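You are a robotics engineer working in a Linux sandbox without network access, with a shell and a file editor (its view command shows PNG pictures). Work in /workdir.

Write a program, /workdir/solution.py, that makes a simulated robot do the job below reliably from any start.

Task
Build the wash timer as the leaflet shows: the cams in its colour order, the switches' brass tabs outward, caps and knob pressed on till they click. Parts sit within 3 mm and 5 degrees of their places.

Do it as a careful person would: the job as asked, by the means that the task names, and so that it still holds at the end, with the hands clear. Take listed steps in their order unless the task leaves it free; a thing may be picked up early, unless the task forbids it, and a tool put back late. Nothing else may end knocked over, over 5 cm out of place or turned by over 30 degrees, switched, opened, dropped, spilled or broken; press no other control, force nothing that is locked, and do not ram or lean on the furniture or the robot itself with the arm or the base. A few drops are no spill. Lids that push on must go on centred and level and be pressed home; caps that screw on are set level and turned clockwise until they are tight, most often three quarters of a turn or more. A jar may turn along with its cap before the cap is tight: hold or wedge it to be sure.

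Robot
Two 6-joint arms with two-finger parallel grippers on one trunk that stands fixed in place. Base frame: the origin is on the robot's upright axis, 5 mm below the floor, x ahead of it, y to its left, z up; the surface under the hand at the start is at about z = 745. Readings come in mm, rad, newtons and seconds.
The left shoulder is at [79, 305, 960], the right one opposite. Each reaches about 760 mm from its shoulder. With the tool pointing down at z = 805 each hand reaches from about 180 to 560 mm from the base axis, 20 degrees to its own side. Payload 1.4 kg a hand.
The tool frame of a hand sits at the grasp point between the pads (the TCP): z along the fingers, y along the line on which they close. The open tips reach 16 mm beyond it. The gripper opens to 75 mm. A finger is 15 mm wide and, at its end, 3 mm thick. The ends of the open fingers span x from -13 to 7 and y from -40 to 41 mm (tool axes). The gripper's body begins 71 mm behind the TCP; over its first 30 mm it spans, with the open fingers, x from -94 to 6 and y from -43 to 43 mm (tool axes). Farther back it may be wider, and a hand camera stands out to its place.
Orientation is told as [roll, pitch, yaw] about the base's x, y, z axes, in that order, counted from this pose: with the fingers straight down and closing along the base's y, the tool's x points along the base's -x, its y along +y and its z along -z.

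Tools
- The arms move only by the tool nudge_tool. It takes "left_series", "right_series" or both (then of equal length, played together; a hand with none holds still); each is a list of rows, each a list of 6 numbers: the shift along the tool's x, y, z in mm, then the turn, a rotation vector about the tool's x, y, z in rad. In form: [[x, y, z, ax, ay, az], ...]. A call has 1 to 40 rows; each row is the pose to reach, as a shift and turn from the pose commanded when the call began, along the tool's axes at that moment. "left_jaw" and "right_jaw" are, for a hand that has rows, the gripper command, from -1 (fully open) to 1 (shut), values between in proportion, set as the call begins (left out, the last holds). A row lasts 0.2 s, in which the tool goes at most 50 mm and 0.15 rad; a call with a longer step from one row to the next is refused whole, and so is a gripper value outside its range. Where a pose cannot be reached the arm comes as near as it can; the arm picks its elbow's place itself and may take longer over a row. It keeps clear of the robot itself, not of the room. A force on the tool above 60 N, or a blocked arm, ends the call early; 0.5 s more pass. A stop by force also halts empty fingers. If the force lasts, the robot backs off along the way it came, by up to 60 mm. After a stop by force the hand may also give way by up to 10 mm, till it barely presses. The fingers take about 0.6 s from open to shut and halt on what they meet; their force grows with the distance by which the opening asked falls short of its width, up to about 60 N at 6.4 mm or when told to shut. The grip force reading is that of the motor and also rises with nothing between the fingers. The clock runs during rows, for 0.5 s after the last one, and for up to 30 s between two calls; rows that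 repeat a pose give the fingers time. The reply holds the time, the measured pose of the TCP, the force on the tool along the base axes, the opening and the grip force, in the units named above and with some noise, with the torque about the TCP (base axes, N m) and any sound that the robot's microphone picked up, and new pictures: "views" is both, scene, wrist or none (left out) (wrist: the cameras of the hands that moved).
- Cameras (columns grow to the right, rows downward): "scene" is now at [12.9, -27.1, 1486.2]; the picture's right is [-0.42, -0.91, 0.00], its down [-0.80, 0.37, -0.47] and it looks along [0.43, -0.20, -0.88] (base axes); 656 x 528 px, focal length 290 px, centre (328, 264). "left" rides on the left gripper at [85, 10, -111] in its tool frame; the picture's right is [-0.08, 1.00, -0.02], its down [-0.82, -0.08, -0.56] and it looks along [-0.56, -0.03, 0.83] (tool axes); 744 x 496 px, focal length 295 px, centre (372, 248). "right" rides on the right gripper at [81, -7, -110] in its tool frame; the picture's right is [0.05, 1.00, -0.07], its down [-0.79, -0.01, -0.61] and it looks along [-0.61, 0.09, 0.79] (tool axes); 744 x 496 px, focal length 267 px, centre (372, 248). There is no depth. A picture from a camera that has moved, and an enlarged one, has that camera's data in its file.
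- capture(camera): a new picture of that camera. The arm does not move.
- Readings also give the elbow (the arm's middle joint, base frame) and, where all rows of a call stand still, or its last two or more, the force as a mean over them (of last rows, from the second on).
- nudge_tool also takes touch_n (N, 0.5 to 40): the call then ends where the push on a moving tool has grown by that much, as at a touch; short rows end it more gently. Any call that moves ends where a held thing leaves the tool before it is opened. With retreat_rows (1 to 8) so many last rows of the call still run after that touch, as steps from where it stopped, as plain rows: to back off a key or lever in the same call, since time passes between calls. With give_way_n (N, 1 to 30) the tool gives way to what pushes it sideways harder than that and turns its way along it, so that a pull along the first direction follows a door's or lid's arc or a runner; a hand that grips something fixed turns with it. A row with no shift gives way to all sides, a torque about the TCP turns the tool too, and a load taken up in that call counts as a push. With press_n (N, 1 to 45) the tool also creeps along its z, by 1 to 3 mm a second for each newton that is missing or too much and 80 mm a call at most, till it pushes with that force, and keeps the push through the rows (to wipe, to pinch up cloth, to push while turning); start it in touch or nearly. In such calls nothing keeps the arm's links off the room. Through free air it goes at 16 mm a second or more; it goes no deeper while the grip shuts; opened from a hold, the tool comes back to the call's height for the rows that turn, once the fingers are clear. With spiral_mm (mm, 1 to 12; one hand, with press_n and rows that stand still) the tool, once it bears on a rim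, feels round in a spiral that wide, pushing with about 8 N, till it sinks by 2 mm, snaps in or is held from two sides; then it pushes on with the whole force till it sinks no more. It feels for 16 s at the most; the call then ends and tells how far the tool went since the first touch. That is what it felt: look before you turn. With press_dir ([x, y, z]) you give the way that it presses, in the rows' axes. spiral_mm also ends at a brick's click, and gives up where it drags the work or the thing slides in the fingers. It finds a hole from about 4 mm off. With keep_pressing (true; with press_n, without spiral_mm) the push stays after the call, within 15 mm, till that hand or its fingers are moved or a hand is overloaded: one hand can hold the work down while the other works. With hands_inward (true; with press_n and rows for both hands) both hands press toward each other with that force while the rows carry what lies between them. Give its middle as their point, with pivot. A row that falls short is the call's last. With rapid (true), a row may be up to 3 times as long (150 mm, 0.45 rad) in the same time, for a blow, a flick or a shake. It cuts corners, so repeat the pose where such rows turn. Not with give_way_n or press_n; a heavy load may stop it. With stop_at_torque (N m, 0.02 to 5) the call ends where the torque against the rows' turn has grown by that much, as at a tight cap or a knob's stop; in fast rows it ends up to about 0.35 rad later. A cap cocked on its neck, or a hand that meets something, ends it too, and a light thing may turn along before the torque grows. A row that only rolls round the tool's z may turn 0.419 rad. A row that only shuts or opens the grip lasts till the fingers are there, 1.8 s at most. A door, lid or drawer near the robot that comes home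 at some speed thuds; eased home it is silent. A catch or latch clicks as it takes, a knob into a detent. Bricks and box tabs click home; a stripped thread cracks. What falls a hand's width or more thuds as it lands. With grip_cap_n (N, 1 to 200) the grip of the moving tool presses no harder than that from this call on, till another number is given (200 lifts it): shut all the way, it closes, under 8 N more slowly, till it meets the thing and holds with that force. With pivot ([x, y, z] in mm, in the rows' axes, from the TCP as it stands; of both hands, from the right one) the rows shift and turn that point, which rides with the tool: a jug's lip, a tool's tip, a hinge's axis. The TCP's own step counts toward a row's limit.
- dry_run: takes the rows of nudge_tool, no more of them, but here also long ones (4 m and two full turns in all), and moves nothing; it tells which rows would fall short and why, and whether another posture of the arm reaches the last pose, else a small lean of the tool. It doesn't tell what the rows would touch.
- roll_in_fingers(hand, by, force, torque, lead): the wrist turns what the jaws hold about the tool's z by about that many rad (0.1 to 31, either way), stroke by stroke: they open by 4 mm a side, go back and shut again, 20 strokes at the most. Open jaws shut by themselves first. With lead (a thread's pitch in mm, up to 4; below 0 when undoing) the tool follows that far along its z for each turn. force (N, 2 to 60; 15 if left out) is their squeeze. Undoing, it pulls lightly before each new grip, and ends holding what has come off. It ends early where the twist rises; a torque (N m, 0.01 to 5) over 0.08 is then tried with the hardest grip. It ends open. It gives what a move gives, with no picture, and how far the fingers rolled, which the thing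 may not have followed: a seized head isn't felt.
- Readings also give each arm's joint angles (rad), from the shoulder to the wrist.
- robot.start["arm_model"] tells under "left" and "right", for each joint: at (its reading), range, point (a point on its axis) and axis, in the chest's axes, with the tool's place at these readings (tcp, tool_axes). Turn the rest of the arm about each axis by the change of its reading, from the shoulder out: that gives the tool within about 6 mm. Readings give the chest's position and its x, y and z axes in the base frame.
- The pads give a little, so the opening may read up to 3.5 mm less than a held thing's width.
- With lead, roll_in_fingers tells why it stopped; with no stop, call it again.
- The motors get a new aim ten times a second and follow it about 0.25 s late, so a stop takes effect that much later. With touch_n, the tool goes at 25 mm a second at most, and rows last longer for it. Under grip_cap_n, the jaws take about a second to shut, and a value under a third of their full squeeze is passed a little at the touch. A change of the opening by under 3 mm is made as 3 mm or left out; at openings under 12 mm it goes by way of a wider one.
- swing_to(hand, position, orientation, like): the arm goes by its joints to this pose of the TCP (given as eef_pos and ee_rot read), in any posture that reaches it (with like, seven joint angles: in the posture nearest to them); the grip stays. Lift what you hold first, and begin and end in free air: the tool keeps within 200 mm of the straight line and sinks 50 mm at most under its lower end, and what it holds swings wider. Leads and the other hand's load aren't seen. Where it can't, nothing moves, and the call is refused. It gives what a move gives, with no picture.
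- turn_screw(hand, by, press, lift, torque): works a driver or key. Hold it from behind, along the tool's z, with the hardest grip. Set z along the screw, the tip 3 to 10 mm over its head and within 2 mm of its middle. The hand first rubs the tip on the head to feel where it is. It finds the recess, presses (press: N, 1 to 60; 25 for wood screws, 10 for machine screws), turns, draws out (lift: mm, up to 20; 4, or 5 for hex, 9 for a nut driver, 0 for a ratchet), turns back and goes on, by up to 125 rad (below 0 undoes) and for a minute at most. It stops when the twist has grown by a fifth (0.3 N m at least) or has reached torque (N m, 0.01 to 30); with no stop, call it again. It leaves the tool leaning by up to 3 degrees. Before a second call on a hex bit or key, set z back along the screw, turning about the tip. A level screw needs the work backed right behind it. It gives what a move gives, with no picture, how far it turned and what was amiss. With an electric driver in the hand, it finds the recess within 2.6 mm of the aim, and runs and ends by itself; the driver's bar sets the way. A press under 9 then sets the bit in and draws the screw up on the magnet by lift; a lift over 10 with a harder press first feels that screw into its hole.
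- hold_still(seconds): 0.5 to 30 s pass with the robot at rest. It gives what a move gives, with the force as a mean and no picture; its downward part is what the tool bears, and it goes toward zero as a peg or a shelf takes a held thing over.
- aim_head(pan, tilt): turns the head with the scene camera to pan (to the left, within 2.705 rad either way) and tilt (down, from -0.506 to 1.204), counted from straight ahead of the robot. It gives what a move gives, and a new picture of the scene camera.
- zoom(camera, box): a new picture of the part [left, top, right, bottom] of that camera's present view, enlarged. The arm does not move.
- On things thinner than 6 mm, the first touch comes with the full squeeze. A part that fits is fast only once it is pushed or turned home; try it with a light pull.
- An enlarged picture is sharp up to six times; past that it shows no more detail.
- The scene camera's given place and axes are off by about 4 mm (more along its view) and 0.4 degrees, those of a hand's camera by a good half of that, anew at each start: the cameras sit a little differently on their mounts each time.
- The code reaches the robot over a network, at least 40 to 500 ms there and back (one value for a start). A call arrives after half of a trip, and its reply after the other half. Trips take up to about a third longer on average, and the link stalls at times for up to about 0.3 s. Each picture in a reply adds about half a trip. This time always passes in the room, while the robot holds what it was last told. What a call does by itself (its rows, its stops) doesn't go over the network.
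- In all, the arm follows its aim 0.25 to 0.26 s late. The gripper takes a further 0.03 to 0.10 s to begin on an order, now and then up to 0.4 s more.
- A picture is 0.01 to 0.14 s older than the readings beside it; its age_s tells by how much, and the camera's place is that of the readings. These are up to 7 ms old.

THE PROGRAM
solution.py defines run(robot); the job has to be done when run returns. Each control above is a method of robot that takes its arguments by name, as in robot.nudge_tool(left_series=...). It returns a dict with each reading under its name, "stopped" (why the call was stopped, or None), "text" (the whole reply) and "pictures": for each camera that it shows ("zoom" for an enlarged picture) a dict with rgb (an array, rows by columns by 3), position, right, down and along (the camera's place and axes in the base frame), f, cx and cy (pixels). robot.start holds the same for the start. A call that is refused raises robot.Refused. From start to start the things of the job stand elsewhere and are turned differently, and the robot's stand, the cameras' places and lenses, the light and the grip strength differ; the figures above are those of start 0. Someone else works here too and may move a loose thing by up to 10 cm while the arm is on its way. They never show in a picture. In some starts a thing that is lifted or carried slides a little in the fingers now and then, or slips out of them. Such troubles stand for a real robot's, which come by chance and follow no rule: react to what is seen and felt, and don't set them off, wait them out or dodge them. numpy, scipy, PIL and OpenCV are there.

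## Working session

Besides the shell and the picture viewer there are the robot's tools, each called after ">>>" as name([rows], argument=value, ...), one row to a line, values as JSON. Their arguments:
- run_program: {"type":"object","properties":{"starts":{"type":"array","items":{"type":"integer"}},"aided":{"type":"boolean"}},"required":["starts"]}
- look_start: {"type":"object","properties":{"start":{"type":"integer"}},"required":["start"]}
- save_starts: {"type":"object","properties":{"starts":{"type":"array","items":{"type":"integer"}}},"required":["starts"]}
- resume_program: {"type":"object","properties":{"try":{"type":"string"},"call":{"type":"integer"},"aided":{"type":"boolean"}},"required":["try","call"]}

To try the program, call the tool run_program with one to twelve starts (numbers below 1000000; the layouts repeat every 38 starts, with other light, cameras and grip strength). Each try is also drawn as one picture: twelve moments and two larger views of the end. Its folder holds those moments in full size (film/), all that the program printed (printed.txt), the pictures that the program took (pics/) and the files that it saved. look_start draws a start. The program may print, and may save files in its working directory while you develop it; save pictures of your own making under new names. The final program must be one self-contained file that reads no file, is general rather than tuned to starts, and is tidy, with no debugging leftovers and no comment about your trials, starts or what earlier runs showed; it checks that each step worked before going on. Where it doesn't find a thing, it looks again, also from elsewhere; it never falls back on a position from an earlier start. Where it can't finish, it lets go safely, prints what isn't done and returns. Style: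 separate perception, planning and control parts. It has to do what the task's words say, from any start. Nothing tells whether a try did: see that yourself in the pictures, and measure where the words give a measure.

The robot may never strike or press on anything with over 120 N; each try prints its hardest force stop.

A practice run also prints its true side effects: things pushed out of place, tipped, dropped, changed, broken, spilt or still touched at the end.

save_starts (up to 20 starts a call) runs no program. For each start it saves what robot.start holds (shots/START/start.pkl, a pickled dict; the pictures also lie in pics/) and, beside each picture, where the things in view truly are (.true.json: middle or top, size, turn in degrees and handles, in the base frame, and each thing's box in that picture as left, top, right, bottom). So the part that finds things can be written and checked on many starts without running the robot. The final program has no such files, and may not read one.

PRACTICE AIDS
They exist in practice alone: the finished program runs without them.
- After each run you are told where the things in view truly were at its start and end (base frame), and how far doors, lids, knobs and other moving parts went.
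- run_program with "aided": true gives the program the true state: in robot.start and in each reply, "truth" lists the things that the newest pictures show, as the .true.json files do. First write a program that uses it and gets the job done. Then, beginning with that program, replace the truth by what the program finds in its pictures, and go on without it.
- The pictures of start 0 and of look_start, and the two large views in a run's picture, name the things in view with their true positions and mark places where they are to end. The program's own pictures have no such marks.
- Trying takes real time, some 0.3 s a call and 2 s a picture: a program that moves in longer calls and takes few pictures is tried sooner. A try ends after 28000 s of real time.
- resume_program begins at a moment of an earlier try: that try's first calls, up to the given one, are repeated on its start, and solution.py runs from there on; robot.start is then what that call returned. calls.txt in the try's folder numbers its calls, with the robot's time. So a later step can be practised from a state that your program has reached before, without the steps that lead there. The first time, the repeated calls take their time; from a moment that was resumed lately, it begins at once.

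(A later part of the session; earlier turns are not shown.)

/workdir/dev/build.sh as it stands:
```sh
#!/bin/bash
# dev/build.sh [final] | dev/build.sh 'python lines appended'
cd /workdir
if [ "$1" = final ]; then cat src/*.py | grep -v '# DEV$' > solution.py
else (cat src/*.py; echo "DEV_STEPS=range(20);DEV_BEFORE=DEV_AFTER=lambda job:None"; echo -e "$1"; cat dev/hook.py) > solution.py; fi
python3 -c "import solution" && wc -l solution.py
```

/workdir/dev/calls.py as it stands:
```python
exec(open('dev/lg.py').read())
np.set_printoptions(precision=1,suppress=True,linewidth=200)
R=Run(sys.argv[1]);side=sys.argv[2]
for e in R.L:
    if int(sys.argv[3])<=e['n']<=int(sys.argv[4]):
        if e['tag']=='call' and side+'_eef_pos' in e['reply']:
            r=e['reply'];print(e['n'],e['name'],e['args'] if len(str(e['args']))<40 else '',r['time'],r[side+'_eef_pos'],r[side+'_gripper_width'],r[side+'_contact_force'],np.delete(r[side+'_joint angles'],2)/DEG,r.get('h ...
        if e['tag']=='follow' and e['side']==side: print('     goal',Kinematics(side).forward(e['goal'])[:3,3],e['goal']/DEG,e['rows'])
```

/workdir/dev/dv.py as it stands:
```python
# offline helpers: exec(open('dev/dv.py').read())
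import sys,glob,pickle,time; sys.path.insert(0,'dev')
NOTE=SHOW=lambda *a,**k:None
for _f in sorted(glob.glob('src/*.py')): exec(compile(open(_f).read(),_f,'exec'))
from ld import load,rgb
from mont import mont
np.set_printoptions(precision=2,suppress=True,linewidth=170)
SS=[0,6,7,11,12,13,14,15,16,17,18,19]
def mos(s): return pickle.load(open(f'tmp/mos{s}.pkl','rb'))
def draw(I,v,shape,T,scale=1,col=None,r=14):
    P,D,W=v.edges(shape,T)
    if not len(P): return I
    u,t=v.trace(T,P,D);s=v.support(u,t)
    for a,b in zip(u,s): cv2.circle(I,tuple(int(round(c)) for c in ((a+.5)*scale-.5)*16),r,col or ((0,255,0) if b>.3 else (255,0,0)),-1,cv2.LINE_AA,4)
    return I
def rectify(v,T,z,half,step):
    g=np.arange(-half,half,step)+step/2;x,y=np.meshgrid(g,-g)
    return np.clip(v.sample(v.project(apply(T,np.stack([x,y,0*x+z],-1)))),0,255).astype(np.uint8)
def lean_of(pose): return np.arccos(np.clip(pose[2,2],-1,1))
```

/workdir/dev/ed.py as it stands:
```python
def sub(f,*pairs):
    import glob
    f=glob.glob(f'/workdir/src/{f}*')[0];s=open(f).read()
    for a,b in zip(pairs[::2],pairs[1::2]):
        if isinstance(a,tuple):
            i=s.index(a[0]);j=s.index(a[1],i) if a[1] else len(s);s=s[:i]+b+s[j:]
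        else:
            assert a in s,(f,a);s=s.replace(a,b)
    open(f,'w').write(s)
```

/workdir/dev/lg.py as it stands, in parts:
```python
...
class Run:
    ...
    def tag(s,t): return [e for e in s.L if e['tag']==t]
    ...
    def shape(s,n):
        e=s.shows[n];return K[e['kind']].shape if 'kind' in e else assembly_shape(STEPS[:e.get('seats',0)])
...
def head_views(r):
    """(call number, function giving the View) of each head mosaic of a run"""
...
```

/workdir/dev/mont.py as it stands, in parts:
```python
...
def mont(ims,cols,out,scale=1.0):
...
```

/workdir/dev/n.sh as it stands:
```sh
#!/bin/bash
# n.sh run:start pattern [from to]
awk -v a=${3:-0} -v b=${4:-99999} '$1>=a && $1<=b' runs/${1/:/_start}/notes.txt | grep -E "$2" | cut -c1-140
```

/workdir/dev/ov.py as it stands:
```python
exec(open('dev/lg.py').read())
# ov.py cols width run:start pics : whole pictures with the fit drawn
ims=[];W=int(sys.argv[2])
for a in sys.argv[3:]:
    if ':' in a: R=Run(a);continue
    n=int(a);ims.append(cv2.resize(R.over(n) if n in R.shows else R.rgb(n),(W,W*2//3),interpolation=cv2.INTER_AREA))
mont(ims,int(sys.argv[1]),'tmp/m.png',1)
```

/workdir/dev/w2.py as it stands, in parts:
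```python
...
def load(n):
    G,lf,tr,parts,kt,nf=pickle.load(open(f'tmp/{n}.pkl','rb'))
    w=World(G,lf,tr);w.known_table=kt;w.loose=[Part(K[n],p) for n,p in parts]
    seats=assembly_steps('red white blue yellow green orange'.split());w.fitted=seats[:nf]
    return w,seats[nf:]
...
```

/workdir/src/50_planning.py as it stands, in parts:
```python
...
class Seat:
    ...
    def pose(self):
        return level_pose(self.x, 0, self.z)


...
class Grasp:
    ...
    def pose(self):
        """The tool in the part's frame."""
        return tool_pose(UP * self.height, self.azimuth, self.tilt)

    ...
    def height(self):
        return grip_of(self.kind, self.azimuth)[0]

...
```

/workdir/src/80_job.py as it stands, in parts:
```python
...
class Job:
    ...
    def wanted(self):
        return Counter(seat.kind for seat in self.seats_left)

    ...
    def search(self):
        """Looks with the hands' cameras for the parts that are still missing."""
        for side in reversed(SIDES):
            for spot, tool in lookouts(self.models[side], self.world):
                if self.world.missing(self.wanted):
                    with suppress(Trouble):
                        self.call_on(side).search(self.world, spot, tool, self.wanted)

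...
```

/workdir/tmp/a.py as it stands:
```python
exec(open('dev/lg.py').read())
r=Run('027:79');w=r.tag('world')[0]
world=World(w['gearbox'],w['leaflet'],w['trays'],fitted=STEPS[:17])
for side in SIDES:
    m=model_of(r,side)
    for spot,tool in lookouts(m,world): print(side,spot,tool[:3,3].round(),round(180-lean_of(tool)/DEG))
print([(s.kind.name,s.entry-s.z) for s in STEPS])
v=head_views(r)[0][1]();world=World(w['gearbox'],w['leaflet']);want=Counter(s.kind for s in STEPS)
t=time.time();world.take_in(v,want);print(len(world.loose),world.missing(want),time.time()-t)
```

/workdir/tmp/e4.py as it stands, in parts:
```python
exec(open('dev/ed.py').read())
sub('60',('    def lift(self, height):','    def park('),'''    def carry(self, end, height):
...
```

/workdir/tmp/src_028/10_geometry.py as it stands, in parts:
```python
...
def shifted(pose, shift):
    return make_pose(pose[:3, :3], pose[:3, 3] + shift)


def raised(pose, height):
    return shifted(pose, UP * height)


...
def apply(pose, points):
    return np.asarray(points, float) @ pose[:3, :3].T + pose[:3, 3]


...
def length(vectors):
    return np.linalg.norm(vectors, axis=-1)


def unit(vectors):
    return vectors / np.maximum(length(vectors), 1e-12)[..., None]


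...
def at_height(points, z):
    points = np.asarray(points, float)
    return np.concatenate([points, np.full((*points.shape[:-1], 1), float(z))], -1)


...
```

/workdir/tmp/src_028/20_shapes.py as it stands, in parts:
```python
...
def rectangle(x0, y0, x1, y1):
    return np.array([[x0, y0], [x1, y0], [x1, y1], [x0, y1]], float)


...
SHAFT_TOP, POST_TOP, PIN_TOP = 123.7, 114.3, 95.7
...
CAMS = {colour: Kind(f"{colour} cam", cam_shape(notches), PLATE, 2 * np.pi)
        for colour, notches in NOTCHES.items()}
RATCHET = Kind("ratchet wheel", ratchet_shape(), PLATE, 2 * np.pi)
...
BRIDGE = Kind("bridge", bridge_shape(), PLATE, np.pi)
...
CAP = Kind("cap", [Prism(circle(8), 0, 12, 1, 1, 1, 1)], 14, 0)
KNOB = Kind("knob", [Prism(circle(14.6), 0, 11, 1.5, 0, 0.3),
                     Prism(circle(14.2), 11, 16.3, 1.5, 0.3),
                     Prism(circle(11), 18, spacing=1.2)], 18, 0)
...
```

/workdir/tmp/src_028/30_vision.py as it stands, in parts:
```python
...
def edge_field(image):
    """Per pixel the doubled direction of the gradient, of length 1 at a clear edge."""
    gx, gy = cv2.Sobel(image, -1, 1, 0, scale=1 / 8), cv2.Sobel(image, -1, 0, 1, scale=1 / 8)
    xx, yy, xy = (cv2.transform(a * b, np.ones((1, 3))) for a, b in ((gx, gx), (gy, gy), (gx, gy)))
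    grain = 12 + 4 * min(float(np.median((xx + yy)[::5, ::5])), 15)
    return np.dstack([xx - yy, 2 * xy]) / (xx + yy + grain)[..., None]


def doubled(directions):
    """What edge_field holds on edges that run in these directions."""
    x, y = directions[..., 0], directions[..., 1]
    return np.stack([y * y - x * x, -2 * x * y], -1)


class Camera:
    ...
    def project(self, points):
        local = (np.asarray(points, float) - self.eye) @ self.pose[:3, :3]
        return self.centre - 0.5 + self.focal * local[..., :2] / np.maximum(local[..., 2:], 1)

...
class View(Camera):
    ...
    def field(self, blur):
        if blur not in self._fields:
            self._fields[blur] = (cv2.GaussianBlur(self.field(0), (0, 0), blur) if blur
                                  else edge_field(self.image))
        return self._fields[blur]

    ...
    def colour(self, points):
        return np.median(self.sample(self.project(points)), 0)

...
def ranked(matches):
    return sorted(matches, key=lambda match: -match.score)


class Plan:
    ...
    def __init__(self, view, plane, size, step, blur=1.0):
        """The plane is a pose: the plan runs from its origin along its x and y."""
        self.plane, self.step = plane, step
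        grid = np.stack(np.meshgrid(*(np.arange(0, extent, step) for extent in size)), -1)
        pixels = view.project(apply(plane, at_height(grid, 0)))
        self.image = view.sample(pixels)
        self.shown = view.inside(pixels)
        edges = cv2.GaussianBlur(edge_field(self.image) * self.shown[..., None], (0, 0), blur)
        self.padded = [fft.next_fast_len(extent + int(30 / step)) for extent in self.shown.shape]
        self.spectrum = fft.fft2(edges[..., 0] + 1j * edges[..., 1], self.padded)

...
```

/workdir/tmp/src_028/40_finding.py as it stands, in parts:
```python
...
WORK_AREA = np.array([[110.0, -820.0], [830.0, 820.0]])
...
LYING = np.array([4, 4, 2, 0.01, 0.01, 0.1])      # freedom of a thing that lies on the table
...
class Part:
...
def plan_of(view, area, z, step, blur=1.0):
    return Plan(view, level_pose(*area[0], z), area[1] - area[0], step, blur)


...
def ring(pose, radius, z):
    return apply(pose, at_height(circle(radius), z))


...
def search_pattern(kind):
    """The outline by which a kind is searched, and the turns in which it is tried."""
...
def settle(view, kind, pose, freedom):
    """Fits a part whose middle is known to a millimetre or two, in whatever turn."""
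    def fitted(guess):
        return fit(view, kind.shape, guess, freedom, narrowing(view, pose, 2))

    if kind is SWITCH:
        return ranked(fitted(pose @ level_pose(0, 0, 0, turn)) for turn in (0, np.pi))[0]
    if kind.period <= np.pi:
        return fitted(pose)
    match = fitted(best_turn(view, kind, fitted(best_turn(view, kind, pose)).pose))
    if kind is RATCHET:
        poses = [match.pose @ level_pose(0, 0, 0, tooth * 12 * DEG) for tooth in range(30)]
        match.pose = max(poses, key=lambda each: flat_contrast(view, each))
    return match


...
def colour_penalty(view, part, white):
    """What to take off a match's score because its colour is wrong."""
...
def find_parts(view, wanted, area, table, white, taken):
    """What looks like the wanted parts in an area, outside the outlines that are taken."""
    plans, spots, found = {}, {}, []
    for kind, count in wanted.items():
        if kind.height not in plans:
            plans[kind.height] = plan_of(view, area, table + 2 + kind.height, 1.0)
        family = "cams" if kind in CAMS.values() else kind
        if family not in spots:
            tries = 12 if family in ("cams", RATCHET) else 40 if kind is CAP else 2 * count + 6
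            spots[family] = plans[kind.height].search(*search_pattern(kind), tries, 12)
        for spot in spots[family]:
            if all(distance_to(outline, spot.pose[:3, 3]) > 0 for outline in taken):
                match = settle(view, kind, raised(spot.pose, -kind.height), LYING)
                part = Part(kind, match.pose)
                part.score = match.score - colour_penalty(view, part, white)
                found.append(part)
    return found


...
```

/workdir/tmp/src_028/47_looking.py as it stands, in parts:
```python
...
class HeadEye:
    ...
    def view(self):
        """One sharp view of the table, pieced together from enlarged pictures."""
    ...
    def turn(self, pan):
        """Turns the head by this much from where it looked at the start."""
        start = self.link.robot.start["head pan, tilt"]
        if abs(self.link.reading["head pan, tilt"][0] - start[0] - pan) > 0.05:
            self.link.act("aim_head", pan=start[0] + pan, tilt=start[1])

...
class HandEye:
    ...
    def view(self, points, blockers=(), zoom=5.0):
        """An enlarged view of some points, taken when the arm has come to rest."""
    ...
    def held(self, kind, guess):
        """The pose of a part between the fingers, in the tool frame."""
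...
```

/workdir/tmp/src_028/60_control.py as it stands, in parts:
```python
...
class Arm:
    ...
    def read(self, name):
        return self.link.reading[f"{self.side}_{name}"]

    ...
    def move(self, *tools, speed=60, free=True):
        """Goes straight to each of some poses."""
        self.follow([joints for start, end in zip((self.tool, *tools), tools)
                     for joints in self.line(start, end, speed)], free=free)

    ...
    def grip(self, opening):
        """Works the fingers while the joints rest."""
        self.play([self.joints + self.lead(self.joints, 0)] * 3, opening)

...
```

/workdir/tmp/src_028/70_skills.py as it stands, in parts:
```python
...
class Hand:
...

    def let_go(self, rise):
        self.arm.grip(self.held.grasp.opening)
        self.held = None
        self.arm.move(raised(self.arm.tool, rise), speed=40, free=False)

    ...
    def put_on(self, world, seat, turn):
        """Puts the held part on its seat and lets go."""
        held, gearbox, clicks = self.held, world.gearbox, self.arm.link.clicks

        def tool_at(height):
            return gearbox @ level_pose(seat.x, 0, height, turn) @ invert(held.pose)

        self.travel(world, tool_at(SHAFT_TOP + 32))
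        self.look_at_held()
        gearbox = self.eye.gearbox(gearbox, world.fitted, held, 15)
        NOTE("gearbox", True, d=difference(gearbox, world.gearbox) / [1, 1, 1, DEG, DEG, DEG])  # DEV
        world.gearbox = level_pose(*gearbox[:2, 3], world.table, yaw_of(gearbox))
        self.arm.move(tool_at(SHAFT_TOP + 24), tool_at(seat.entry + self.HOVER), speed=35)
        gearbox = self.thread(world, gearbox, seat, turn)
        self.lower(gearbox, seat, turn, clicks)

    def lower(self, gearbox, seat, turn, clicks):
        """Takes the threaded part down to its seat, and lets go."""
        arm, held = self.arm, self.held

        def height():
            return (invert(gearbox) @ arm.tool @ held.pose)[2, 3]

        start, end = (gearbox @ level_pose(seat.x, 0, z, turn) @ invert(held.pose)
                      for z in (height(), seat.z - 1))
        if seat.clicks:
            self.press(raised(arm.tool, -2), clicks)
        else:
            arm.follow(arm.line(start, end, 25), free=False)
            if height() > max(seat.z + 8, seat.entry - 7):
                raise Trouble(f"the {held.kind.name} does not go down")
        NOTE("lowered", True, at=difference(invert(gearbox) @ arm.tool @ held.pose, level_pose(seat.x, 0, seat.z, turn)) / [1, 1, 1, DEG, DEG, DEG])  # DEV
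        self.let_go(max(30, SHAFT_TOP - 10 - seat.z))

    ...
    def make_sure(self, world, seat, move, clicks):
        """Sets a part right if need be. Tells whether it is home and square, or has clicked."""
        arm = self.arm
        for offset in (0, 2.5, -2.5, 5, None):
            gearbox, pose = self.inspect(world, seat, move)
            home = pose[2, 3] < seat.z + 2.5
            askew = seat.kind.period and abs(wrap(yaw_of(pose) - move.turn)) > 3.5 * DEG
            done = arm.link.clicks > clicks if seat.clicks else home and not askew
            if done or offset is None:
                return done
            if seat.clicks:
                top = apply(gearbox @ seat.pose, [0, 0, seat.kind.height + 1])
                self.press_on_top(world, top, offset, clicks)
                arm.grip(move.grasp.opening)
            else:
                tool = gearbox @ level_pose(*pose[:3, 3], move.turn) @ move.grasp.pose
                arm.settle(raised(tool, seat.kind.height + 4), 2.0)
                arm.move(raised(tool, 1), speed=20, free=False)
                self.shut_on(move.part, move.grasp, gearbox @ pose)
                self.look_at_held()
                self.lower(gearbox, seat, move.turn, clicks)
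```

```bash
cd /workdir && grep -n "plan\.image\|\.shown" src/*.py | grep -v "^src/30" ; cat > tmp/e.py <<'EOF'
exec(open('dev/ed.py').read())
sub('30',
('    gx, gy = cv2.Sobel(image, -1, 1, 0','def doubled'),
'''    field, power = np.zeros((*image.shape[:2], 2), np.float32), np.zeros_like(image[..., 0])
    for channel in np.moveaxis(image, 2, 0):
        gx, gy = (cv2.Sobel(channel, -1, *order, scale=1 / 8) for order in ((1, 0), (0, 1)))
        field[..., 1] += 2 * gx * gy
        gx *= gx
        gy *= gy
        field[..., 0] += gx - gy
        power += gx + gy
    power += 12 + 4 * min(float(np.median(power[::5, ::5])), 15)      # the picture's grain
    field /= power[..., None]
    return field


''',
('        grid = np.stack(np.meshgrid(*(np.arange(0, extent, step) for extent in size)), -1)','        self.padded ='),
'''        counts = np.ceil(np.asarray(size) / step).astype(int)
        corners = rectangle(0, 0, *counts)
        warp = cv2.getPerspectiveTransform(
            np.float32(view.project(apply(plane, at_height(corners * step, 0)))),
            np.float32(corners))
        image = cv2.warpPerspective(view.image, warp, counts.tolist(),
                                    borderMode=cv2.BORDER_REPLICATE)
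        inner = np.pad(np.ones(view.size[::-1] - 6, np.uint8), 3)
        self.shown = cv2.warpPerspective(inner, warp, counts.tolist(), flags=cv2.INTER_NEAREST)
        edges = cv2.GaussianBlur(edge_field(image) * self.shown[..., None], (0, 0), blur)
''')
EOF
python3 tmp/e.py; sed -i 's/^del v.*/print(np.round([p.score for p in world.loose],2),[t[:2,3] for t in world.trays]);print(v.depth(at_height(rectangle(*WORK_AREA.ravel()),740)))/' tmp/a.py; time python3 tmp/a.py
```

```text
import ['VmHWM:\t   98036 kB', 'VmRSS:\t   98036 kB', 'RssAnon:\t   47292 kB']
log ['VmHWM:\t  107932 kB', 'VmRSS:\t  107148 kB', 'RssAnon:\t   56404 kB']
view ['VmHWM:\t  226716 kB', 'VmRSS:\t  161932 kB', 'RssAnon:\t  107944 kB']
gear ['VmHWM:\t  308184 kB', 'VmRSS:\t  276536 kB', 'RssAnon:\t  219032 kB']
[0, 1.0, 2]
parts ['VmHWM:\t  368780 kB', 'VmRSS:\t  313380 kB', 'RssAnon:\t  255548 kB']
[0, 1.0, 2] (1584, 2624, 3)
[1.   1.   0.97 0.97 0.97 0.96 0.96 0.96 0.95 0.95 0.95 0.95 0.94 0.92 0.92 0.9  0.89 0.89 0.79 0.7 ] [array([ 548.42, -402.74]), array([448.21, 145.27])]
[ 761.09 1068.18  967.66  660.57]
real	0m7.548s
user	0m7.110s
sys	0m0.591s
```

```bash
cd /workdir && python3 dev/calls.py 028:80 right 1168 1177; python3 dev/ov.py 3 620 028:80 667 672 673 674 733 734
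```

```text
1169 nudge_tool {} 1972.0 [436.8, -5.2, 876.1] 33.6 [-1.4, 0.0, 1.8] [ 36.5  52.7  50.8  71.7  73.3 -56.6] 
     goal [436.1  -6.  873.5] [ 36.5  52.9  51.   71.7  73.4 -56.5] 4
1170 nudge_tool {} 1974.0 [436.2, -4.7, 868.8] 33.6 [-1.6, -1.1, -0.1] [ 36.5  53.7  50.7  71.6  73.1 -56.6] 
     goal [436.4  -6.5 870.5] [ 36.5  53.4  50.9  71.7  73.3 -56.7] 4
1173 nudge_tool {} 1977.1 [437.3, -4.1, 849.3] 33.6 [7.2, 6.5, 7.6] [ 36.1  52.7  57.   65.1  72.  -57. ] 
     goal [436.4  -3.7 849. ] [ 36.4  52.   58.4  64.   72.4 -56.8] 4
1174 nudge_tool {'right_jaw': -0.1200000000000001} 1978.5 [436.2, -2.8, 847.0] 42.4 [-3.0, -1.2, -1.1] [ 36.3  52.7  57.6  64.5  71.9 -57. ] 
1175 nudge_tool {} 1980.7 [434.8, -4.8, 870.1] 41.6 [0.1, -0.4, -0.3] [ 36.3  51.7  54.2  69.1  71.9 -57.1] 
1176 nudge_tool {} 1982.8 [436.0, -2.1, 912.5] 41.6 [-5.4, -2.1, -1.3] [ 36.4  52.9  42.1  79.5  72.  -56.9] 
     goal [434.3  -4.3 912. ] [ 36.3  52.6  43.   79.5  71.9 -57.1] 4
1177 swing_to  1983.7 [436.0, -1.9, 912.7] 41.6 [-1.8, -2.3, -1.5] [ 36.5  52.9  42.1  79.4  72.  -56.9] 
```

View /workdir/tmp/m.png

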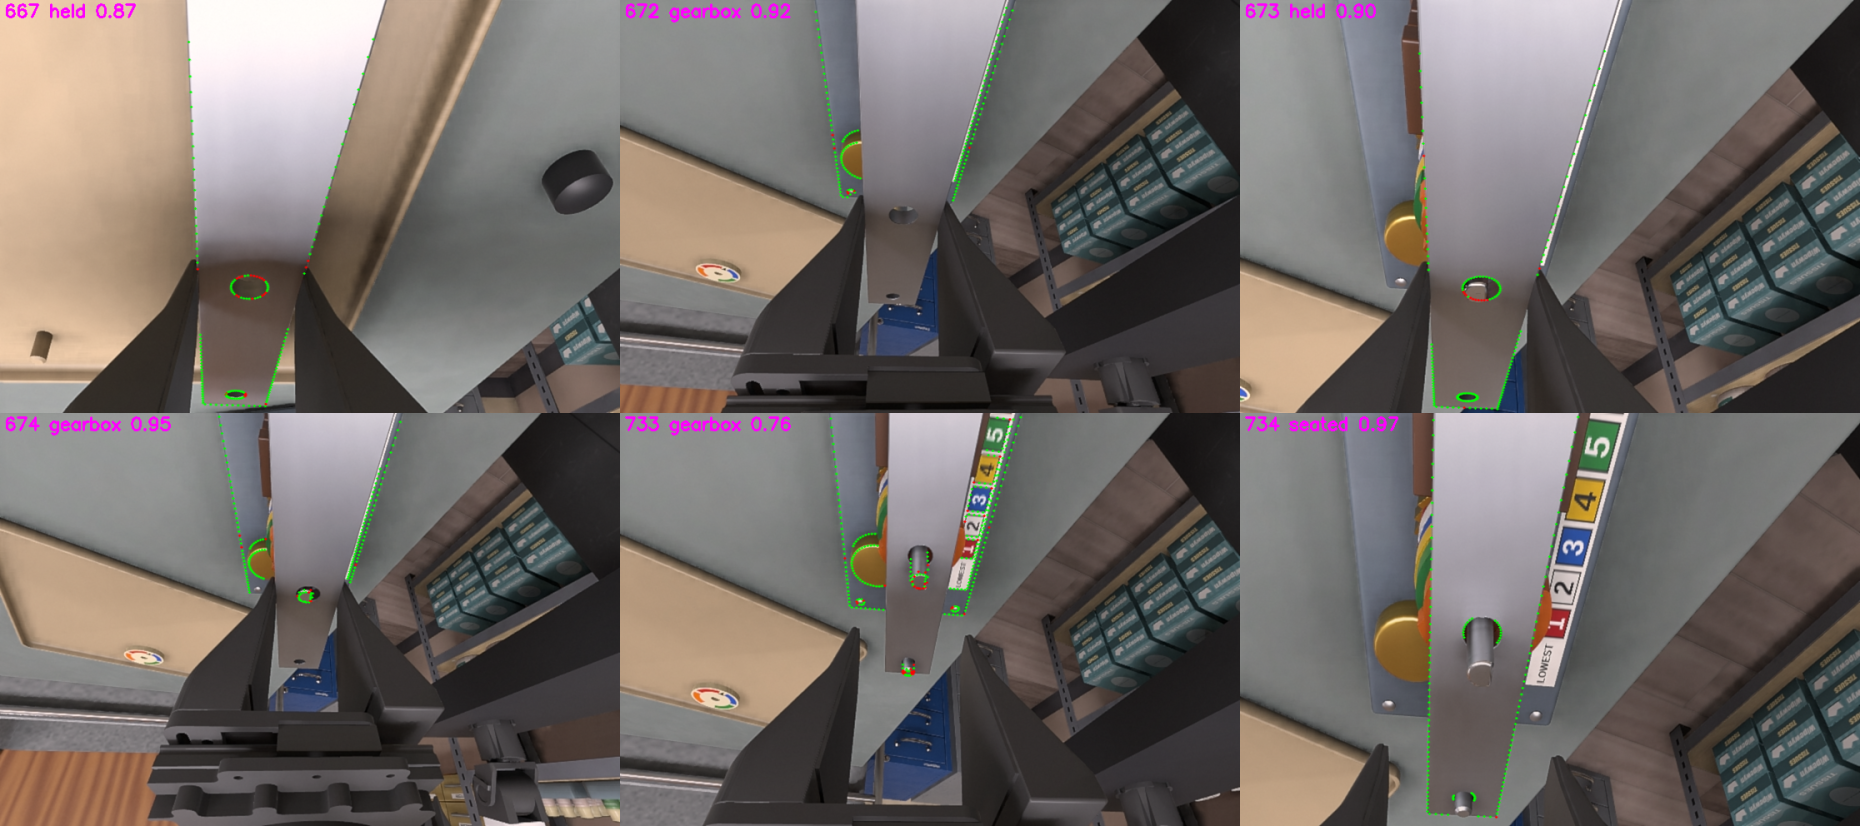

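```bash
cd /workdir && cat > tmp/a.py <<'EOF'
import glob,pickle,collections,numpy as np
D=collections.defaultdict(list)
for f in sorted(glob.glob('runs/02[6-8]_*/log.pkl')):
    L=pickle.load(open(f,'rb'));mv=None;last=None
    for i,e in enumerate(L):
        if e['tag']=='move': mv=e
        if e['tag']=='call' and 'left_eef_pos' in e['reply']: last=e
        if e['tag']=='lowered':
            s=mv['side'];c=[x for x in L[i:i+12] if x['tag']=='call'][:2]
            k='cam' if mv['kind'].endswith('cam') else mv['kind']
            d=np.subtract(c[0]['reply'][s+'_eef_pos'],last['reply'][s+'_eef_pos'])
            D[k].append((e['at'][2],d[2],np.hypot(*d[:2]),c[0]['reply'][s+'_gripper_width']-c[1]['reply'][s+'_gripper_width']))
np.set_printoptions(precision=1,suppress=True,linewidth=150)
for k,v in D.items(): print(k,len(v),*np.percentile(v,[0,10,50,90,100],axis=0).T)
EOF
python3 tmp/a.py; ls runs/028_start80 runs/028_start80/film; cat dev/res.py | head -20
```

```text
ratchet wheel 29 [-1.1 -0.4  3.   4.3  5.3] [0.  0.4 0.9 1.3 1.7] [0.4 0.9 1.8 3.6 4.1] [-0.4 -0.2  0.   0.   0.1]
switch 173 [-2.1 -0.7  0.2  1.4  2.4] [-2.6 -1.   0.2  1.   1.6] [0.1 0.6 1.3 2.2 3.9] [-0.4  0.   0.   0.   0. ]
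cam 173 [-1.6 -0.6  0.   1.   2. ] [-2.2 -0.3  0.5  1.   6.6] [0.1 0.5 1.3 2.2 4.6] [-0.2  0.   0.   0.   0. ]
pillar 55 [-3.3 -0.7  0.1  0.8  1.2] [-1.8 -0.3  0.5  1.   1.5] [0.3 0.5 1.2 2.2 3. ] [0. 0. 0. 0. 0.]
bridge 27 [-2.6 -1.9 -1.1  0.1 24.8] [-10.4  -1.7   0.3   0.9   1.1] [0.2 0.7 1.1 1.9 4.4] [0.  0.  0.  0.  0.8]
cap 52 [-4.1 -1.4  0.4  1.5  2.8] [-0.3  0.   0.3  0.7  1.3] [0.1 0.1 0.5 1.3 2. ] [0. 0. 0. 0. 0.]
dial 26 [-1.2 -1.1 -0.2  0.8  2.2] [-3.1 -2.1 -0.3  0.8  1.3] [0.1 0.4 1.  2.  4.9] [0. 0. 0. 0. 0.]
knob 26 [-0.7 -0.5  1.   2.5  4.2] [0.  0.1 0.3 0.8 1.2] [0.1 0.3 0.5 1.1 1.4] [0. 0. 0. 0. 0.]
runs/028_start80:
calls.txt
film
film.png
log.pkl
notes.txt
pics
printed.txt
solution.py

runs/028_start80/film:
00_0s.png
01_114s.png
02_296s.png
03_601s.png
04_818s.png
05_1093s.png
06_1518s.png
07_1793s.png
08_2011s.png
09_2037s.png
10_2351s.png
11_2539s.png
# res.py run:start call expfile -> solution.py that restores the Job at that call and runs experiment(job)
import sys,pickle,base64,subprocess
L=pickle.load(open('runs/%s/log.pkl'%sys.argv[1].replace(':','_start'),'rb'));n=int(sys.argv[2])
S={e['side']:(e['mount'],e['sightings']) for e in L if e['tag']=='sightings' and e['n']<=n}
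W=[e for e in L if e['tag']=='world' and e['n']<=n][-1];W0=[e for e in L if e['tag']=='world'][0]
subprocess.run(['dev/build.sh'])
open('solution.py','a').write(f'''
import base64 as _b
_S,_W,_HOMES=_pickle.loads(_b.b64decode({base64.b64encode(pickle.dumps((S,W,W0['trays'])))!r}))
def _restore(robot):
    job=Job(robot);K={{k.name:k for k in [*CAMS.values(),RATCHET,DIAL,SWITCH,BRIDGE,SPACER,CAP,KNOB]}}
    for s,(m,si) in _S.items(): job.hands[s].arm.model=ArmModel(Kinematics(s),m).fitted_to(si)[0]
    job.steps=assembly_steps('red white blue yellow green orange'.split())
    job.world=World(_W['gearbox'],_W['leaflet'],_W['trays'],[Part(K[n],p) for n,p in _W['loose']],job.steps[:_W['fitted']],known_table=_W['known'])
    return job
def _run(robot): experiment(_restore(robot))
'''+open(sys.argv[3]).read())
```

```bash
cd /workdir && dev/n.sh 028:78 'move|seated kind|trouble|survey|taken' 1050 1688; dev/n.sh 028:86 'move|trouble|down|seen' 1200 1300; dev/n.sh 028:97 'move|trouble' 480 620;  dev/n.sh 028:77 'move|trouble|TEXT|down' 70 140
```

```text
1053 survey g=0.93 n=4 of=5 trays=[448.7 -367.3 -3.10 457.0 170.9 -1.10] low=[(0.91, 'knob')]
1069 survey g=0.93 n=4 of=5 trays=[448.7 -367.3 -3.10 457.0 170.9 -1.10] low=[(0.91, 'knob')]
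1083 survey g=0.93 n=4 of=5 trays=[448.7 -367.3 -3.10 457.0 170.9 -1.10] low=[(0.91, 'knob')]
1092 move kind=bridge side=right cost=0.00 drag=[-88.0 0.00 8.00]
1120 survey g=0.94 n=4 of=5 trays=[445.9 -362.4 -3.10 457.0 170.9 -1.10] low=[(0.91, 'knob')]
1136 survey g=0.92 n=4 of=5 trays=[445.9 -362.4 -3.10 457.0 170.9 -1.10] low=[(0.91, 'knob')]
1150 survey g=0.92 n=4 of=5 trays=[445.9 -362.4 -3.10 457.0 170.9 -1.10] low=[(0.91, 'knob')]
1185 move kind=bridge side=right cost=0.38 tilt=10.00 stop=False
1193 taken w=33.80 d=[-0.40 0.02 0.48 -0.03 -0.19 0.07]
1240 seated kind=bridge score=0.92 at=[0.83 -0.21 -3.58 -0.73 -0.98 0.07]
1255 survey g=0.87 n=3 of=4 trays=[444.9 -361.6 -4.10 457.0 170.9 -1.10] low=[(0.91, 'knob')]
1255 move kind=cap side=right cost=0.02 tilt=10.00 stop=False
1265 taken w=14.80 d=[1.56 -0.08 0.81 -0.07 0.59 -0.78]
1286 seated kind=cap score=0.97 at=[-0.03 -0.15 -0.56 0.13 -0.13 0.49]
1301 survey g=0.88 n=2 of=3 trays=[444.9 -361.6 -4.10 457.0 170.9 -1.10] low=[(0.91, 'knob')]
1301 trouble what=the cap is not in sight
1314 survey g=0.89 n=2 of=3 trays=[444.9 -361.6 -4.10 457.0 170.9 -1.10] low=[(0.91, 'knob')]
1332 survey g=0.89 n=2 of=3 trays=[444.9 -361.6 -4.10 457.0 170.9 -1.10] low=[(0.91, 'knob')]
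1346 survey g=0.90 n=2 of=3 trays=[444.9 -361.6 -4.10 457.0 170.9 -1.10] low=[(0.91, 'knob')]
1380 trouble what=the cap is out of reach
1395 survey g=0.89 n=3 of=3 trays=[444.9 -361.6 -4.10 457.0 170.9 -1.10] low=[(0.56, 'cap')]
1412 survey g=0.89 n=3 of=3 trays=[444.9 -361.6 -4.10 457.0 170.9 -1.10] low=[(0.56, 'cap')]
1426 survey g=0.92 n=3 of=3 trays=[444.9 -361.6 -4.10 457.0 170.9 -1.10] low=[(0.56, 'cap')]
1461 move kind=cap side=right cost=5.98 tilt=42.00 stop=True
1471 taken w=15.10 d=[1.99 -0.19 -1.23 0.10 -1.20 -0.39]
1494 survey g=0.87 n=3 of=3 trays=[444.8 -361.6 -4.10 457.0 170.9 -1.10] low=[(0.91, 'knob')]
1494 move kind=cap side=right cost=0.02 tilt=10.00 stop=False
1502 taken w=15.10 d=[-3.63 -0.09 -0.02 0.09 -0.55 -0.12]
1529 seated kind=cap score=0.97 at=[-0.00 -0.20 0.09 0.09 0.05 -1.15]
1544 survey g=0.90 n=2 of=2 trays=[444.8 -361.6 -4.10 457.0 170.9 -1.10] low=[(0.91, 'knob')]
1544 move kind=dial side=left cost=2.06 tilt=10.00 stop=True
1552 taken w=55.10 d=[-1.42 -0.12 0.44 0.30 0.49 0.25]
1575 survey g=0.90 n=2 of=2 trays=[444.8 -361.6 -4.10 455.0 169.7 -2.10] low=[(0.91, 'knob')]
1575 move kind=dial side=right cost=0.02 tilt=10.00 stop=False
1579 trouble what=the dial is not where it was
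1595 survey g=0.90 n=2 of=2 trays=[444.8 -361.6 -4.10 454.9 169.7 -2.10] low=[(0.91, 'knob')]
1595 move kind=dial side=right cost=0.17 tilt=0.00 stop=False
1603 taken w=53.30 d=[-1.50 -0.05 -2.29 -0.03 -0.01 -0.14]
1623 seated kind=dial score=0.99 at=[0.14 -0.24 -0.50 -0.09 -0.13 -0.26]
1638 survey g=0.93 n=1 of=1 trays=[444.8 -361.6 -4.10 454.9 169.7 -2.10] low=[(0.91, 'knob')]
1638 move kind=knob side=right cost=0.02 tilt=10.00 stop=False
1647 taken w=28.10 d=[-0.47 -0.14 0.54 0.21 0.20 -0.29]
1673 seated kind=knob score=0.89 at=[-0.14 -0.19 0.59 0.16 -0.14 0.27]
1688 survey g=0.93 n=0 of=0 trays=[444.8 -361.6 -4.10 455.0 169.7 -2.10] low=[]
1200 down miss=[0.88 -1.09 0.27 -0.18 -0.06 -0.18]
1245 move kind=cap side=right cost=2.55 tilt=26.00 stop=True
1247 seen d=[-1.43 -0.42 1.47 -0.25 -0.01 1.81]
1249 seen2 d=[-0.22 1.02 -0.30 -0.04 0.06 0.30] miss=[-3.20 0.91 -4.25 0.12 0.61 0.21]
1253 down miss=[-3.91 -0.76 -5.37 0.20 0.90 -0.10]
1254 trouble what=something is in the way of the fingers
1270 move kind=cap side=right cost=2.95 tilt=32.00 stop=True
1272 seen d=[-2.37 -0.05 0.33 -0.06 0.15 0.51]
1274 seen2 d=[-0.05 0.72 0.11 -0.05 -0.03 0.10] miss=[0.81 0.30 -2.41 0.06 0.16 -0.05]
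1277 down miss=[-1.83 0.57 -2.85 0.20 0.57 0.00]
1286 down miss=[-2.17 -3.98 -0.82 -0.44 0.57 -0.30]
512 move kind=blue cam side=right cost=0.31 tilt=10.00 stop=False
516 trouble what=the right arm stopped short: row 4 (row 4: the arm would meet the robot's body; short by 7.0 mm and 0.0 rad)
567 move kind=blue cam side=right cost=0.57 tilt=10.00 stop=False
609 move kind=switch side=right cost=0.00 drag=[0.00 13.0 8.00]
76 move kind=ratchet wheel side=right cost=0.40 tilt=0.00 stop=False
82 down miss=[0.44 -0.40 0.16 -0.23 0.02 0.10]
86 TEXT stopped in row 6 (right hand): the held thing left the tool; the commanded pose is now the measured one
86 trouble what=the right arm stopped short: stopped in row 6 (right hand): the held thing left the tool; the commanded pose is now the meas
102 move kind=ratchet wheel side=right cost=1.40 tilt=0.00 stop=False
106 trouble what=the ratchet wheel is not where it was
122 move kind=ratchet wheel side=right cost=0.27 tilt=10.00 stop=False
129 down miss=[-0.24 0.70 -0.09 -0.00 0.23 0.20]
```

```bash
cd /workdir && dev/n.sh 028:78 'survey|move' 0 1053 | cut -c1-60 | awk '/survey/{split($4,a,"=");split($5,b,"=");d=b[2]-a[2]; if(d!=p)print prev"\n"$0; p=d} /move/{prev=$0}' | head; cat > tmp/a.py <<'EOF'
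exec(open('dev/lg.py').read())
r=Run('028:78');H=head_views(r);W=r.tag('world')
for w in W[:1]+[w for w in W if w['n']>900 and w['n']<1470]: print(w['n'],[p[:2,3].round() for n,p in w['loose'] if n=='cap'])
w=[w for w in W if w['n']==1461][0];cap=[p for n,p in w['loose'] if n=='cap'][0];tab=w['gearbox'][2,3]
ims=[]
for n,f in [H[0]]+[h for h in H if 1280<h[0]<1330]:
  v=f();u=v.project(cap[None,:3,3])[0].astype(int)
  plan=plan_of(v,WORK_AREA,tab+2+CAP.height,1.0)
  spots=plan.search(*search_pattern(CAP),200,12);white=v.colour(ring(w['gearbox'],125,0))
  for k,s in enumerate(spots):
    if length(s.pose[:2,3]-cap[:2,3])<20:
      m=settle(v,CAP,raised(s.pose,-CAP.height),LYING);print(n,k,s.pose[:2,3].round(),round(s.score,2),round(m.score,2),m.pose[:3,3],colour_penalty(v,Part(CAP,m.pose),white))
  m=settle(v,CAP,cap,LYING);print('true',m.score,m.pose[:3,3],colour_penalty(v,Part(CAP,m.pose),white))
  I=np.clip(v.image,0,255).astype(np.uint8).copy()
  ims.append(cv2.resize(I[u[1]-70:u[1]+70,u[0]-70:u[0]+70],None,fx=3,fy=3))
mont(ims,4,'tmp/m.png',1)
EOF
python3 tmp/a.py
```

```text
587 move kind=yellow cam side=right cost=0.02 tilt=10.00 sto
640 survey g=0.92 n=10 of=11 trays=[458.6 -382.6 -5.10 457.0
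640 move kind=switch side=right cost=2.06 tilt=10.00 stop=Tr
671 survey g=0.91 n=11 of=11 trays=[458.4 -383.6 -5.10 457.0
1028 move kind=bridge side=right cost=0.00 drag=[88.0 0.00 8
1053 survey g=0.93 n=4 of=5 trays=[448.7 -367.3 -3.10 457.0 
76 [array([ 391., -412.]), array([ 336., -490.])]
943 [array([ 392., -411.]), array([ 337., -489.])]
985 [array([ 392., -411.]), array([ 337., -489.])]
1028 [array([ 392., -411.]), array([ 337., -489.])]
1092 [array([ 383., -398.]), array([ 330., -477.])]
1185 [array([ 380., -394.])]
1255 [array([ 380., -394.])]
1461 [array([ 323., -467.])]
true 0.28125 [ 323.69 -466.6   742.03] 0.3705830305814743
1289 11 [ 323. -466.] 0.58 0.55 [ 323.33 -466.7   740.1 ] 0.02260027825832367
1289 156 [ 313. -473.] 0.29 0.41 [ 312.79 -472.6   740.  ] 0.06434561312198639
true 0.5729166666666666 [ 322.72 -465.71  741.71] 0.0
1302 11 [ 323. -466.] 0.58 0.53 [ 323.31 -466.72  740.05] 0.014524415135383606
1302 151 [ 313. -473.] 0.3 0.41 [ 312.82 -472.88  740.  ] 0.0735979825258255
true 0.53125 [ 322.65 -465.75  741.68] 0.026069000363349915
1320 9 [ 322. -462.] 0.6 0.51 [ 322.   -463.2   740.09] 0.021409139037132263
1320 174 [ 312. -469.] 0.27 0.41 [ 311.2  -468.6   739.89] 0.08045007288455963
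true 0.8020833333333334 [ 325.8  -468.85  742.4 ] 0.0
```

View /workdir/tmp/m.png

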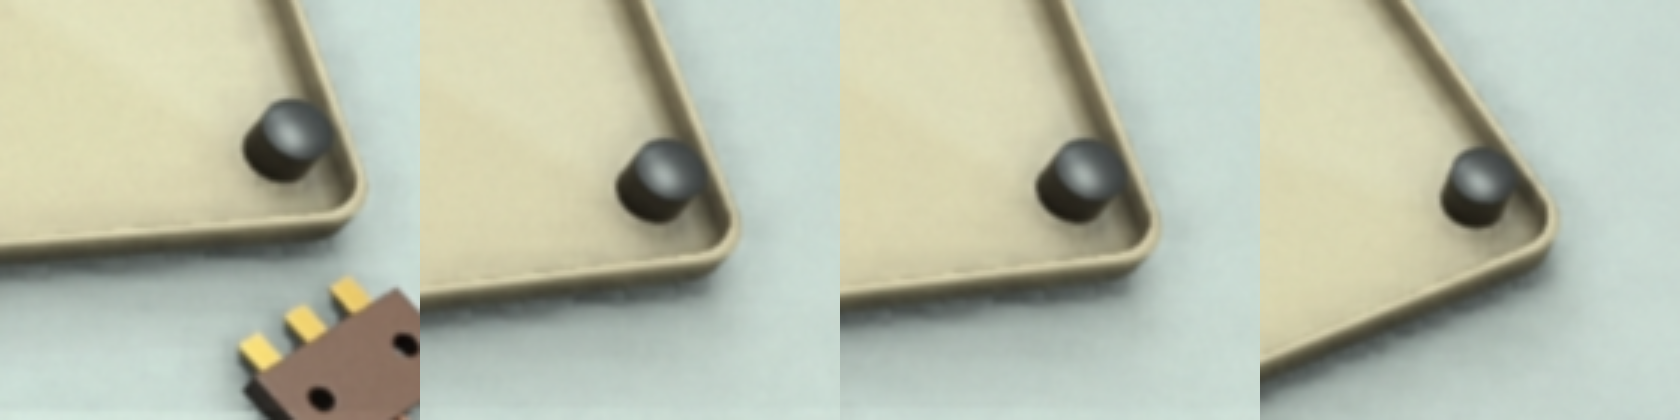

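```bash
cd /workdir && cat > tmp/e.py <<'EOF'
exec(open('dev/ed.py').read())
sub('40',
'''    if kind.period <= np.pi:
        return fitted(pose)
''','''    if kind in (CAP, KNOB):                       # their top and foot are easily confused
        away = unit((pose[:3, 3] - view.eye) * [1, 1, 0])
        return ranked(fitted(shifted(pose, step * away)) for step in (0, 3, 6, -3))[0]
    if kind.period <= np.pi:
        return fitted(pose)
''',
'''    plans, spots, found = {}, {}, []
    for kind, count in wanted.items():
        if kind.height not in plans:
            plans[kind.height] = plan_of(view, area, table + 2 + kind.height, 1.0)
        family = "cams" if kind in CAMS.values() else kind
        if family not in spots:
            tries = 12 if family in ("cams", RATCHET) else 40 if kind is CAP else 2 * count + 6
            spots[family] = plans[kind.height].search(*search_pattern(kind), tries, 12)
''','''    spots, found = {}, []
    for kind, count in wanted.items():
        family, top = "cams" if kind in CAMS.values() else kind, table + 2 + kind.height
        if family not in spots:
            tries = 12 if family in ("cams", RATCHET) else 40 if kind is CAP else 2 * count + 6
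            spots[family] = plan_of(view, area, top, 1.0).search(*search_pattern(kind), tries, 12)
''')
sub('70',
'''    def let_go(self, rise):
        self.arm.grip(self.held.grasp.opening)
''','''    def let_go(self, rise, wider=0):
        self.arm.grip(self.held.grasp.opening + wider)
''',
'''        self.lower(gearbox, seat, turn, clicks)

    def lower(self, gearbox, seat, turn, clicks):
        """Takes the threaded part down to its seat, and lets go."""
''','''        self.lower(gearbox, seat, turn, clicks, 3 if seat.kind is BRIDGE else -1)

    def lower(self, gearbox, seat, turn, clicks, above):
        """Takes the threaded part down till it is this high above its seat, and lets go.

        Beside the bridge the fingers have to keep clear of the top cam, which they would turn.
        """
''',
'for z in (height(), seat.z - 1))','for z in (height(), seat.z + above))',
'self.let_go(max(30, SHAFT_TOP - 10 - seat.z))','self.let_go(max(30, SHAFT_TOP - 10 - seat.z), 18 if held.kind is BRIDGE else 0)',
'self.lower(gearbox, seat, move.turn, clicks)','self.lower(gearbox, seat, move.turn, clicks, -1)')
EOF
python3 tmp/e.py; python3 tmp/a.py | tail -10; grep -h "seated kind=bridge" runs/02[5-8]*/notes.txt | sed 's/.*\[//' | awk '{printf "%s ",$3}'; dev/n.sh 028:78 '.' 1185 1241 | grep -v "pic\|aim"; dev/n.sh 028:78 'search ' 1346 1461 | cut -c1-130 | head -24
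```

```text
true 0.28125 [ 323.69 -466.6   742.03] 0.3705830305814743
1289 11 [ 323. -466.] 0.58 0.57 [ 326.19 -470.98  739.89] 0.0
1289 156 [ 313. -473.] 0.29 0.43 [ 316.02 -476.97  739.86] 0.11849828064441681
true 0.8333333333333334 [ 327.34 -472.77  742.05] 0.0
1302 11 [ 323. -466.] 0.58 0.57 [ 326.29 -471.1   739.92] 0.0
1302 151 [ 313. -473.] 0.3 0.42 [ 315.06 -476.07  740.22] 0.08205471932888031
true 0.8333333333333334 [ 327.33 -472.76  742.06] 0.0
1320 9 [ 322. -462.] 0.6 0.79 [ 326.66 -469.99  740.41] 0.0
1320 174 [ 312. -469.] 0.27 0.41 [ 311.2  -468.6   739.89] 0.08045007288455963
true 0.8105263157894737 [ 326.02 -469.13  741.92] 0.0
-1.49 -2.26 15.7 -2.50 -1.68 -3.15 -0.70 -2.12 -1.82 -1.00 -2.05 -1.14 -2.68 -0.82 -2.27 -3.27 -2.19 -2.05 -2.09 -1.41 20.3 22.5 32.3 22.1 22.8 21.9 -1.45 -0.90 -1.79 -0.76 -1.65 -2.94 -2.63 -2.14 -1.03 -3.58 -1.29 -0.75 -0.74 -2.10 -2.07 -1.49 -2.60 -3.44 1185 move kind=bridge side=right cost=0.38 tilt=10.00 stop=False
1187 seen d=[0.50 0.96 -1.42 0.61 -0.10 -0.33]
1189 seen2 d=[0.65 -0.13 1.14 0.01 0.01 0.07] miss=[2.82 0.17 2.57 0.12 -0.44 0.11]
1190 down miss=[1.10 -0.15 -0.36 0.03 -0.13 0.02]
1193 taken w=33.80 d=[-0.40 0.02 0.48 -0.03 -0.19 0.07]
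1197 gearbox d=[0.04 0.13 1.42 0.04 0.00 0.04]
1206 tap depth=5 at=[-0.92 -1.09 -2.62]
1207 tap depth=9 at=[-1.17 -0.88 -2.76]
1208 tap depth=13 at=[-1.05 -1.14 -2.57]
1210 tapped kind=bridge at=[-0.21 0.15 -2.54 -1.06 1.63 0.18] az=[-0.99 -0.01]
1213 tap depth=5 at=[-1.12 -0.12 -3.42]
1214 tap depth=9 at=[-0.34 -1.00 -3.35]
1215 tap depth=13 at=[-0.93 -0.22 -2.84]
1217 tapped kind=bridge at=[-0.41 -0.03 -2.56 -1.24 1.69 0.17] az=[-0.99 -0.01]
1224 tap depth=5 at=[1.51 -0.82 -1.93]
1225 tap depth=9 at=[0.72 -0.56 -2.02]
1226 tap depth=13 at=[0.72 -0.41 -2.36]
1228 tapped kind=bridge at=[0.27 -0.36 -2.54 -1.93 1.71 0.06] az=[-0.99 -0.01]
1233 tap depth=5 at=[2.73 2.02 -7.52]
1235 tapped kind=bridge at=[2.26 1.05 -8.28 -1.84 1.69 -0.11] az=[-0.99 -0.00]
1236 lowered at=[2.24 0.37 -2.25 0.28 -0.02 0.03]
1240 seated kind=bridge score=0.92 at=[0.83 -0.21 -3.58 -0.73 -0.98 0.07]
1349   (search pic 818 score 0.00)
1349 search at=[143.0 -528.2] missing=['cap'] low=[(0.91, 'knob', [499.0, -384.0, 742.0]), (0.97, 'dial', [444.0, 105.0, 742.0])]
1351   (search pic 819 score 0.00)
1351 search at=[260.0 -346.5] missing=['cap'] low=[(0.91, 'knob', [499.0, -384.0, 742.0]), (0.97, 'dial', [444.0, 105.0, 742.0])]
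1353   (search pic 820 score 0.00)
1353 search at=[260.0 -133.5] missing=['cap'] low=[(0.91, 'knob', [499.0, -384.0, 742.0]), (0.97, 'dial', [444.0, 105.0, 742.0])]
1355   (search pic 821 score 0.00)
1355 search at=[367.3 -557.8] missing=['cap'] low=[(0.91, 'knob', [499.0, -384.0, 742.0]), (0.97, 'dial', [444.0, 105.0, 742.0])]
1357   (search pic 822 score 0.00)
1357 search at=[407.3 -330.0] missing=['cap'] low=[(0.91, 'knob', [499.0, -384.0, 742.0]), (0.97, 'dial', [444.0, 105.0, 742.0])]
1359   (search pic 823 score 0.00)
1359 search at=[413.2 -126.5] missing=['cap'] low=[(0.91, 'knob', [499.0, -384.0, 742.0]), (0.97, 'dial', [444.0, 105.0, 742.0])]
1361   (search pic 824 score 0.00)
1361 search at=[506.7 -438.8] missing=['cap'] low=[(0.91, 'knob', [499.0, -384.0, 742.0]), (0.97, 'dial', [444.0, 105.0, 742.0])]
1363   (search pic 825 score 0.00)
1363 search at=[521.3 -220.9] missing=['cap'] low=[(0.91, 'knob', [499.0, -384.0, 742.0]), (0.97, 'dial', [444.0, 105.0, 742.0])]
1366   (search pic 826 score 0.00)
1366 search at=[143.0 528.2] missing=['cap'] low=[(0.91, 'knob', [499.0, -384.0, 742.0]), (0.97, 'dial', [444.0, 105.0, 742.0])]
1368   (search pic 827 score 0.00)
1368 search at=[260.0 346.5] missing=['cap'] low=[(0.91, 'knob', [499.0, -384.0, 742.0]), (0.97, 'dial', [444.0, 105.0, 742.0])]
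1370   (search pic 828 score 0.00)
1370 search at=[260.0 133.5] missing=['cap'] low=[(0.91, 'knob', [499.0, -384.0, 742.0]), (0.97, 'dial', [444.0, 105.0, 742.0])]
1372   (search pic 829 score 0.00)
1372 search at=[322.0 519.7] missing=['cap'] low=[(0.91, 'knob', [499.0, -384.0, 742.0]), (0.97, 'dial', [444.0, 105.0, 742.0])]
```

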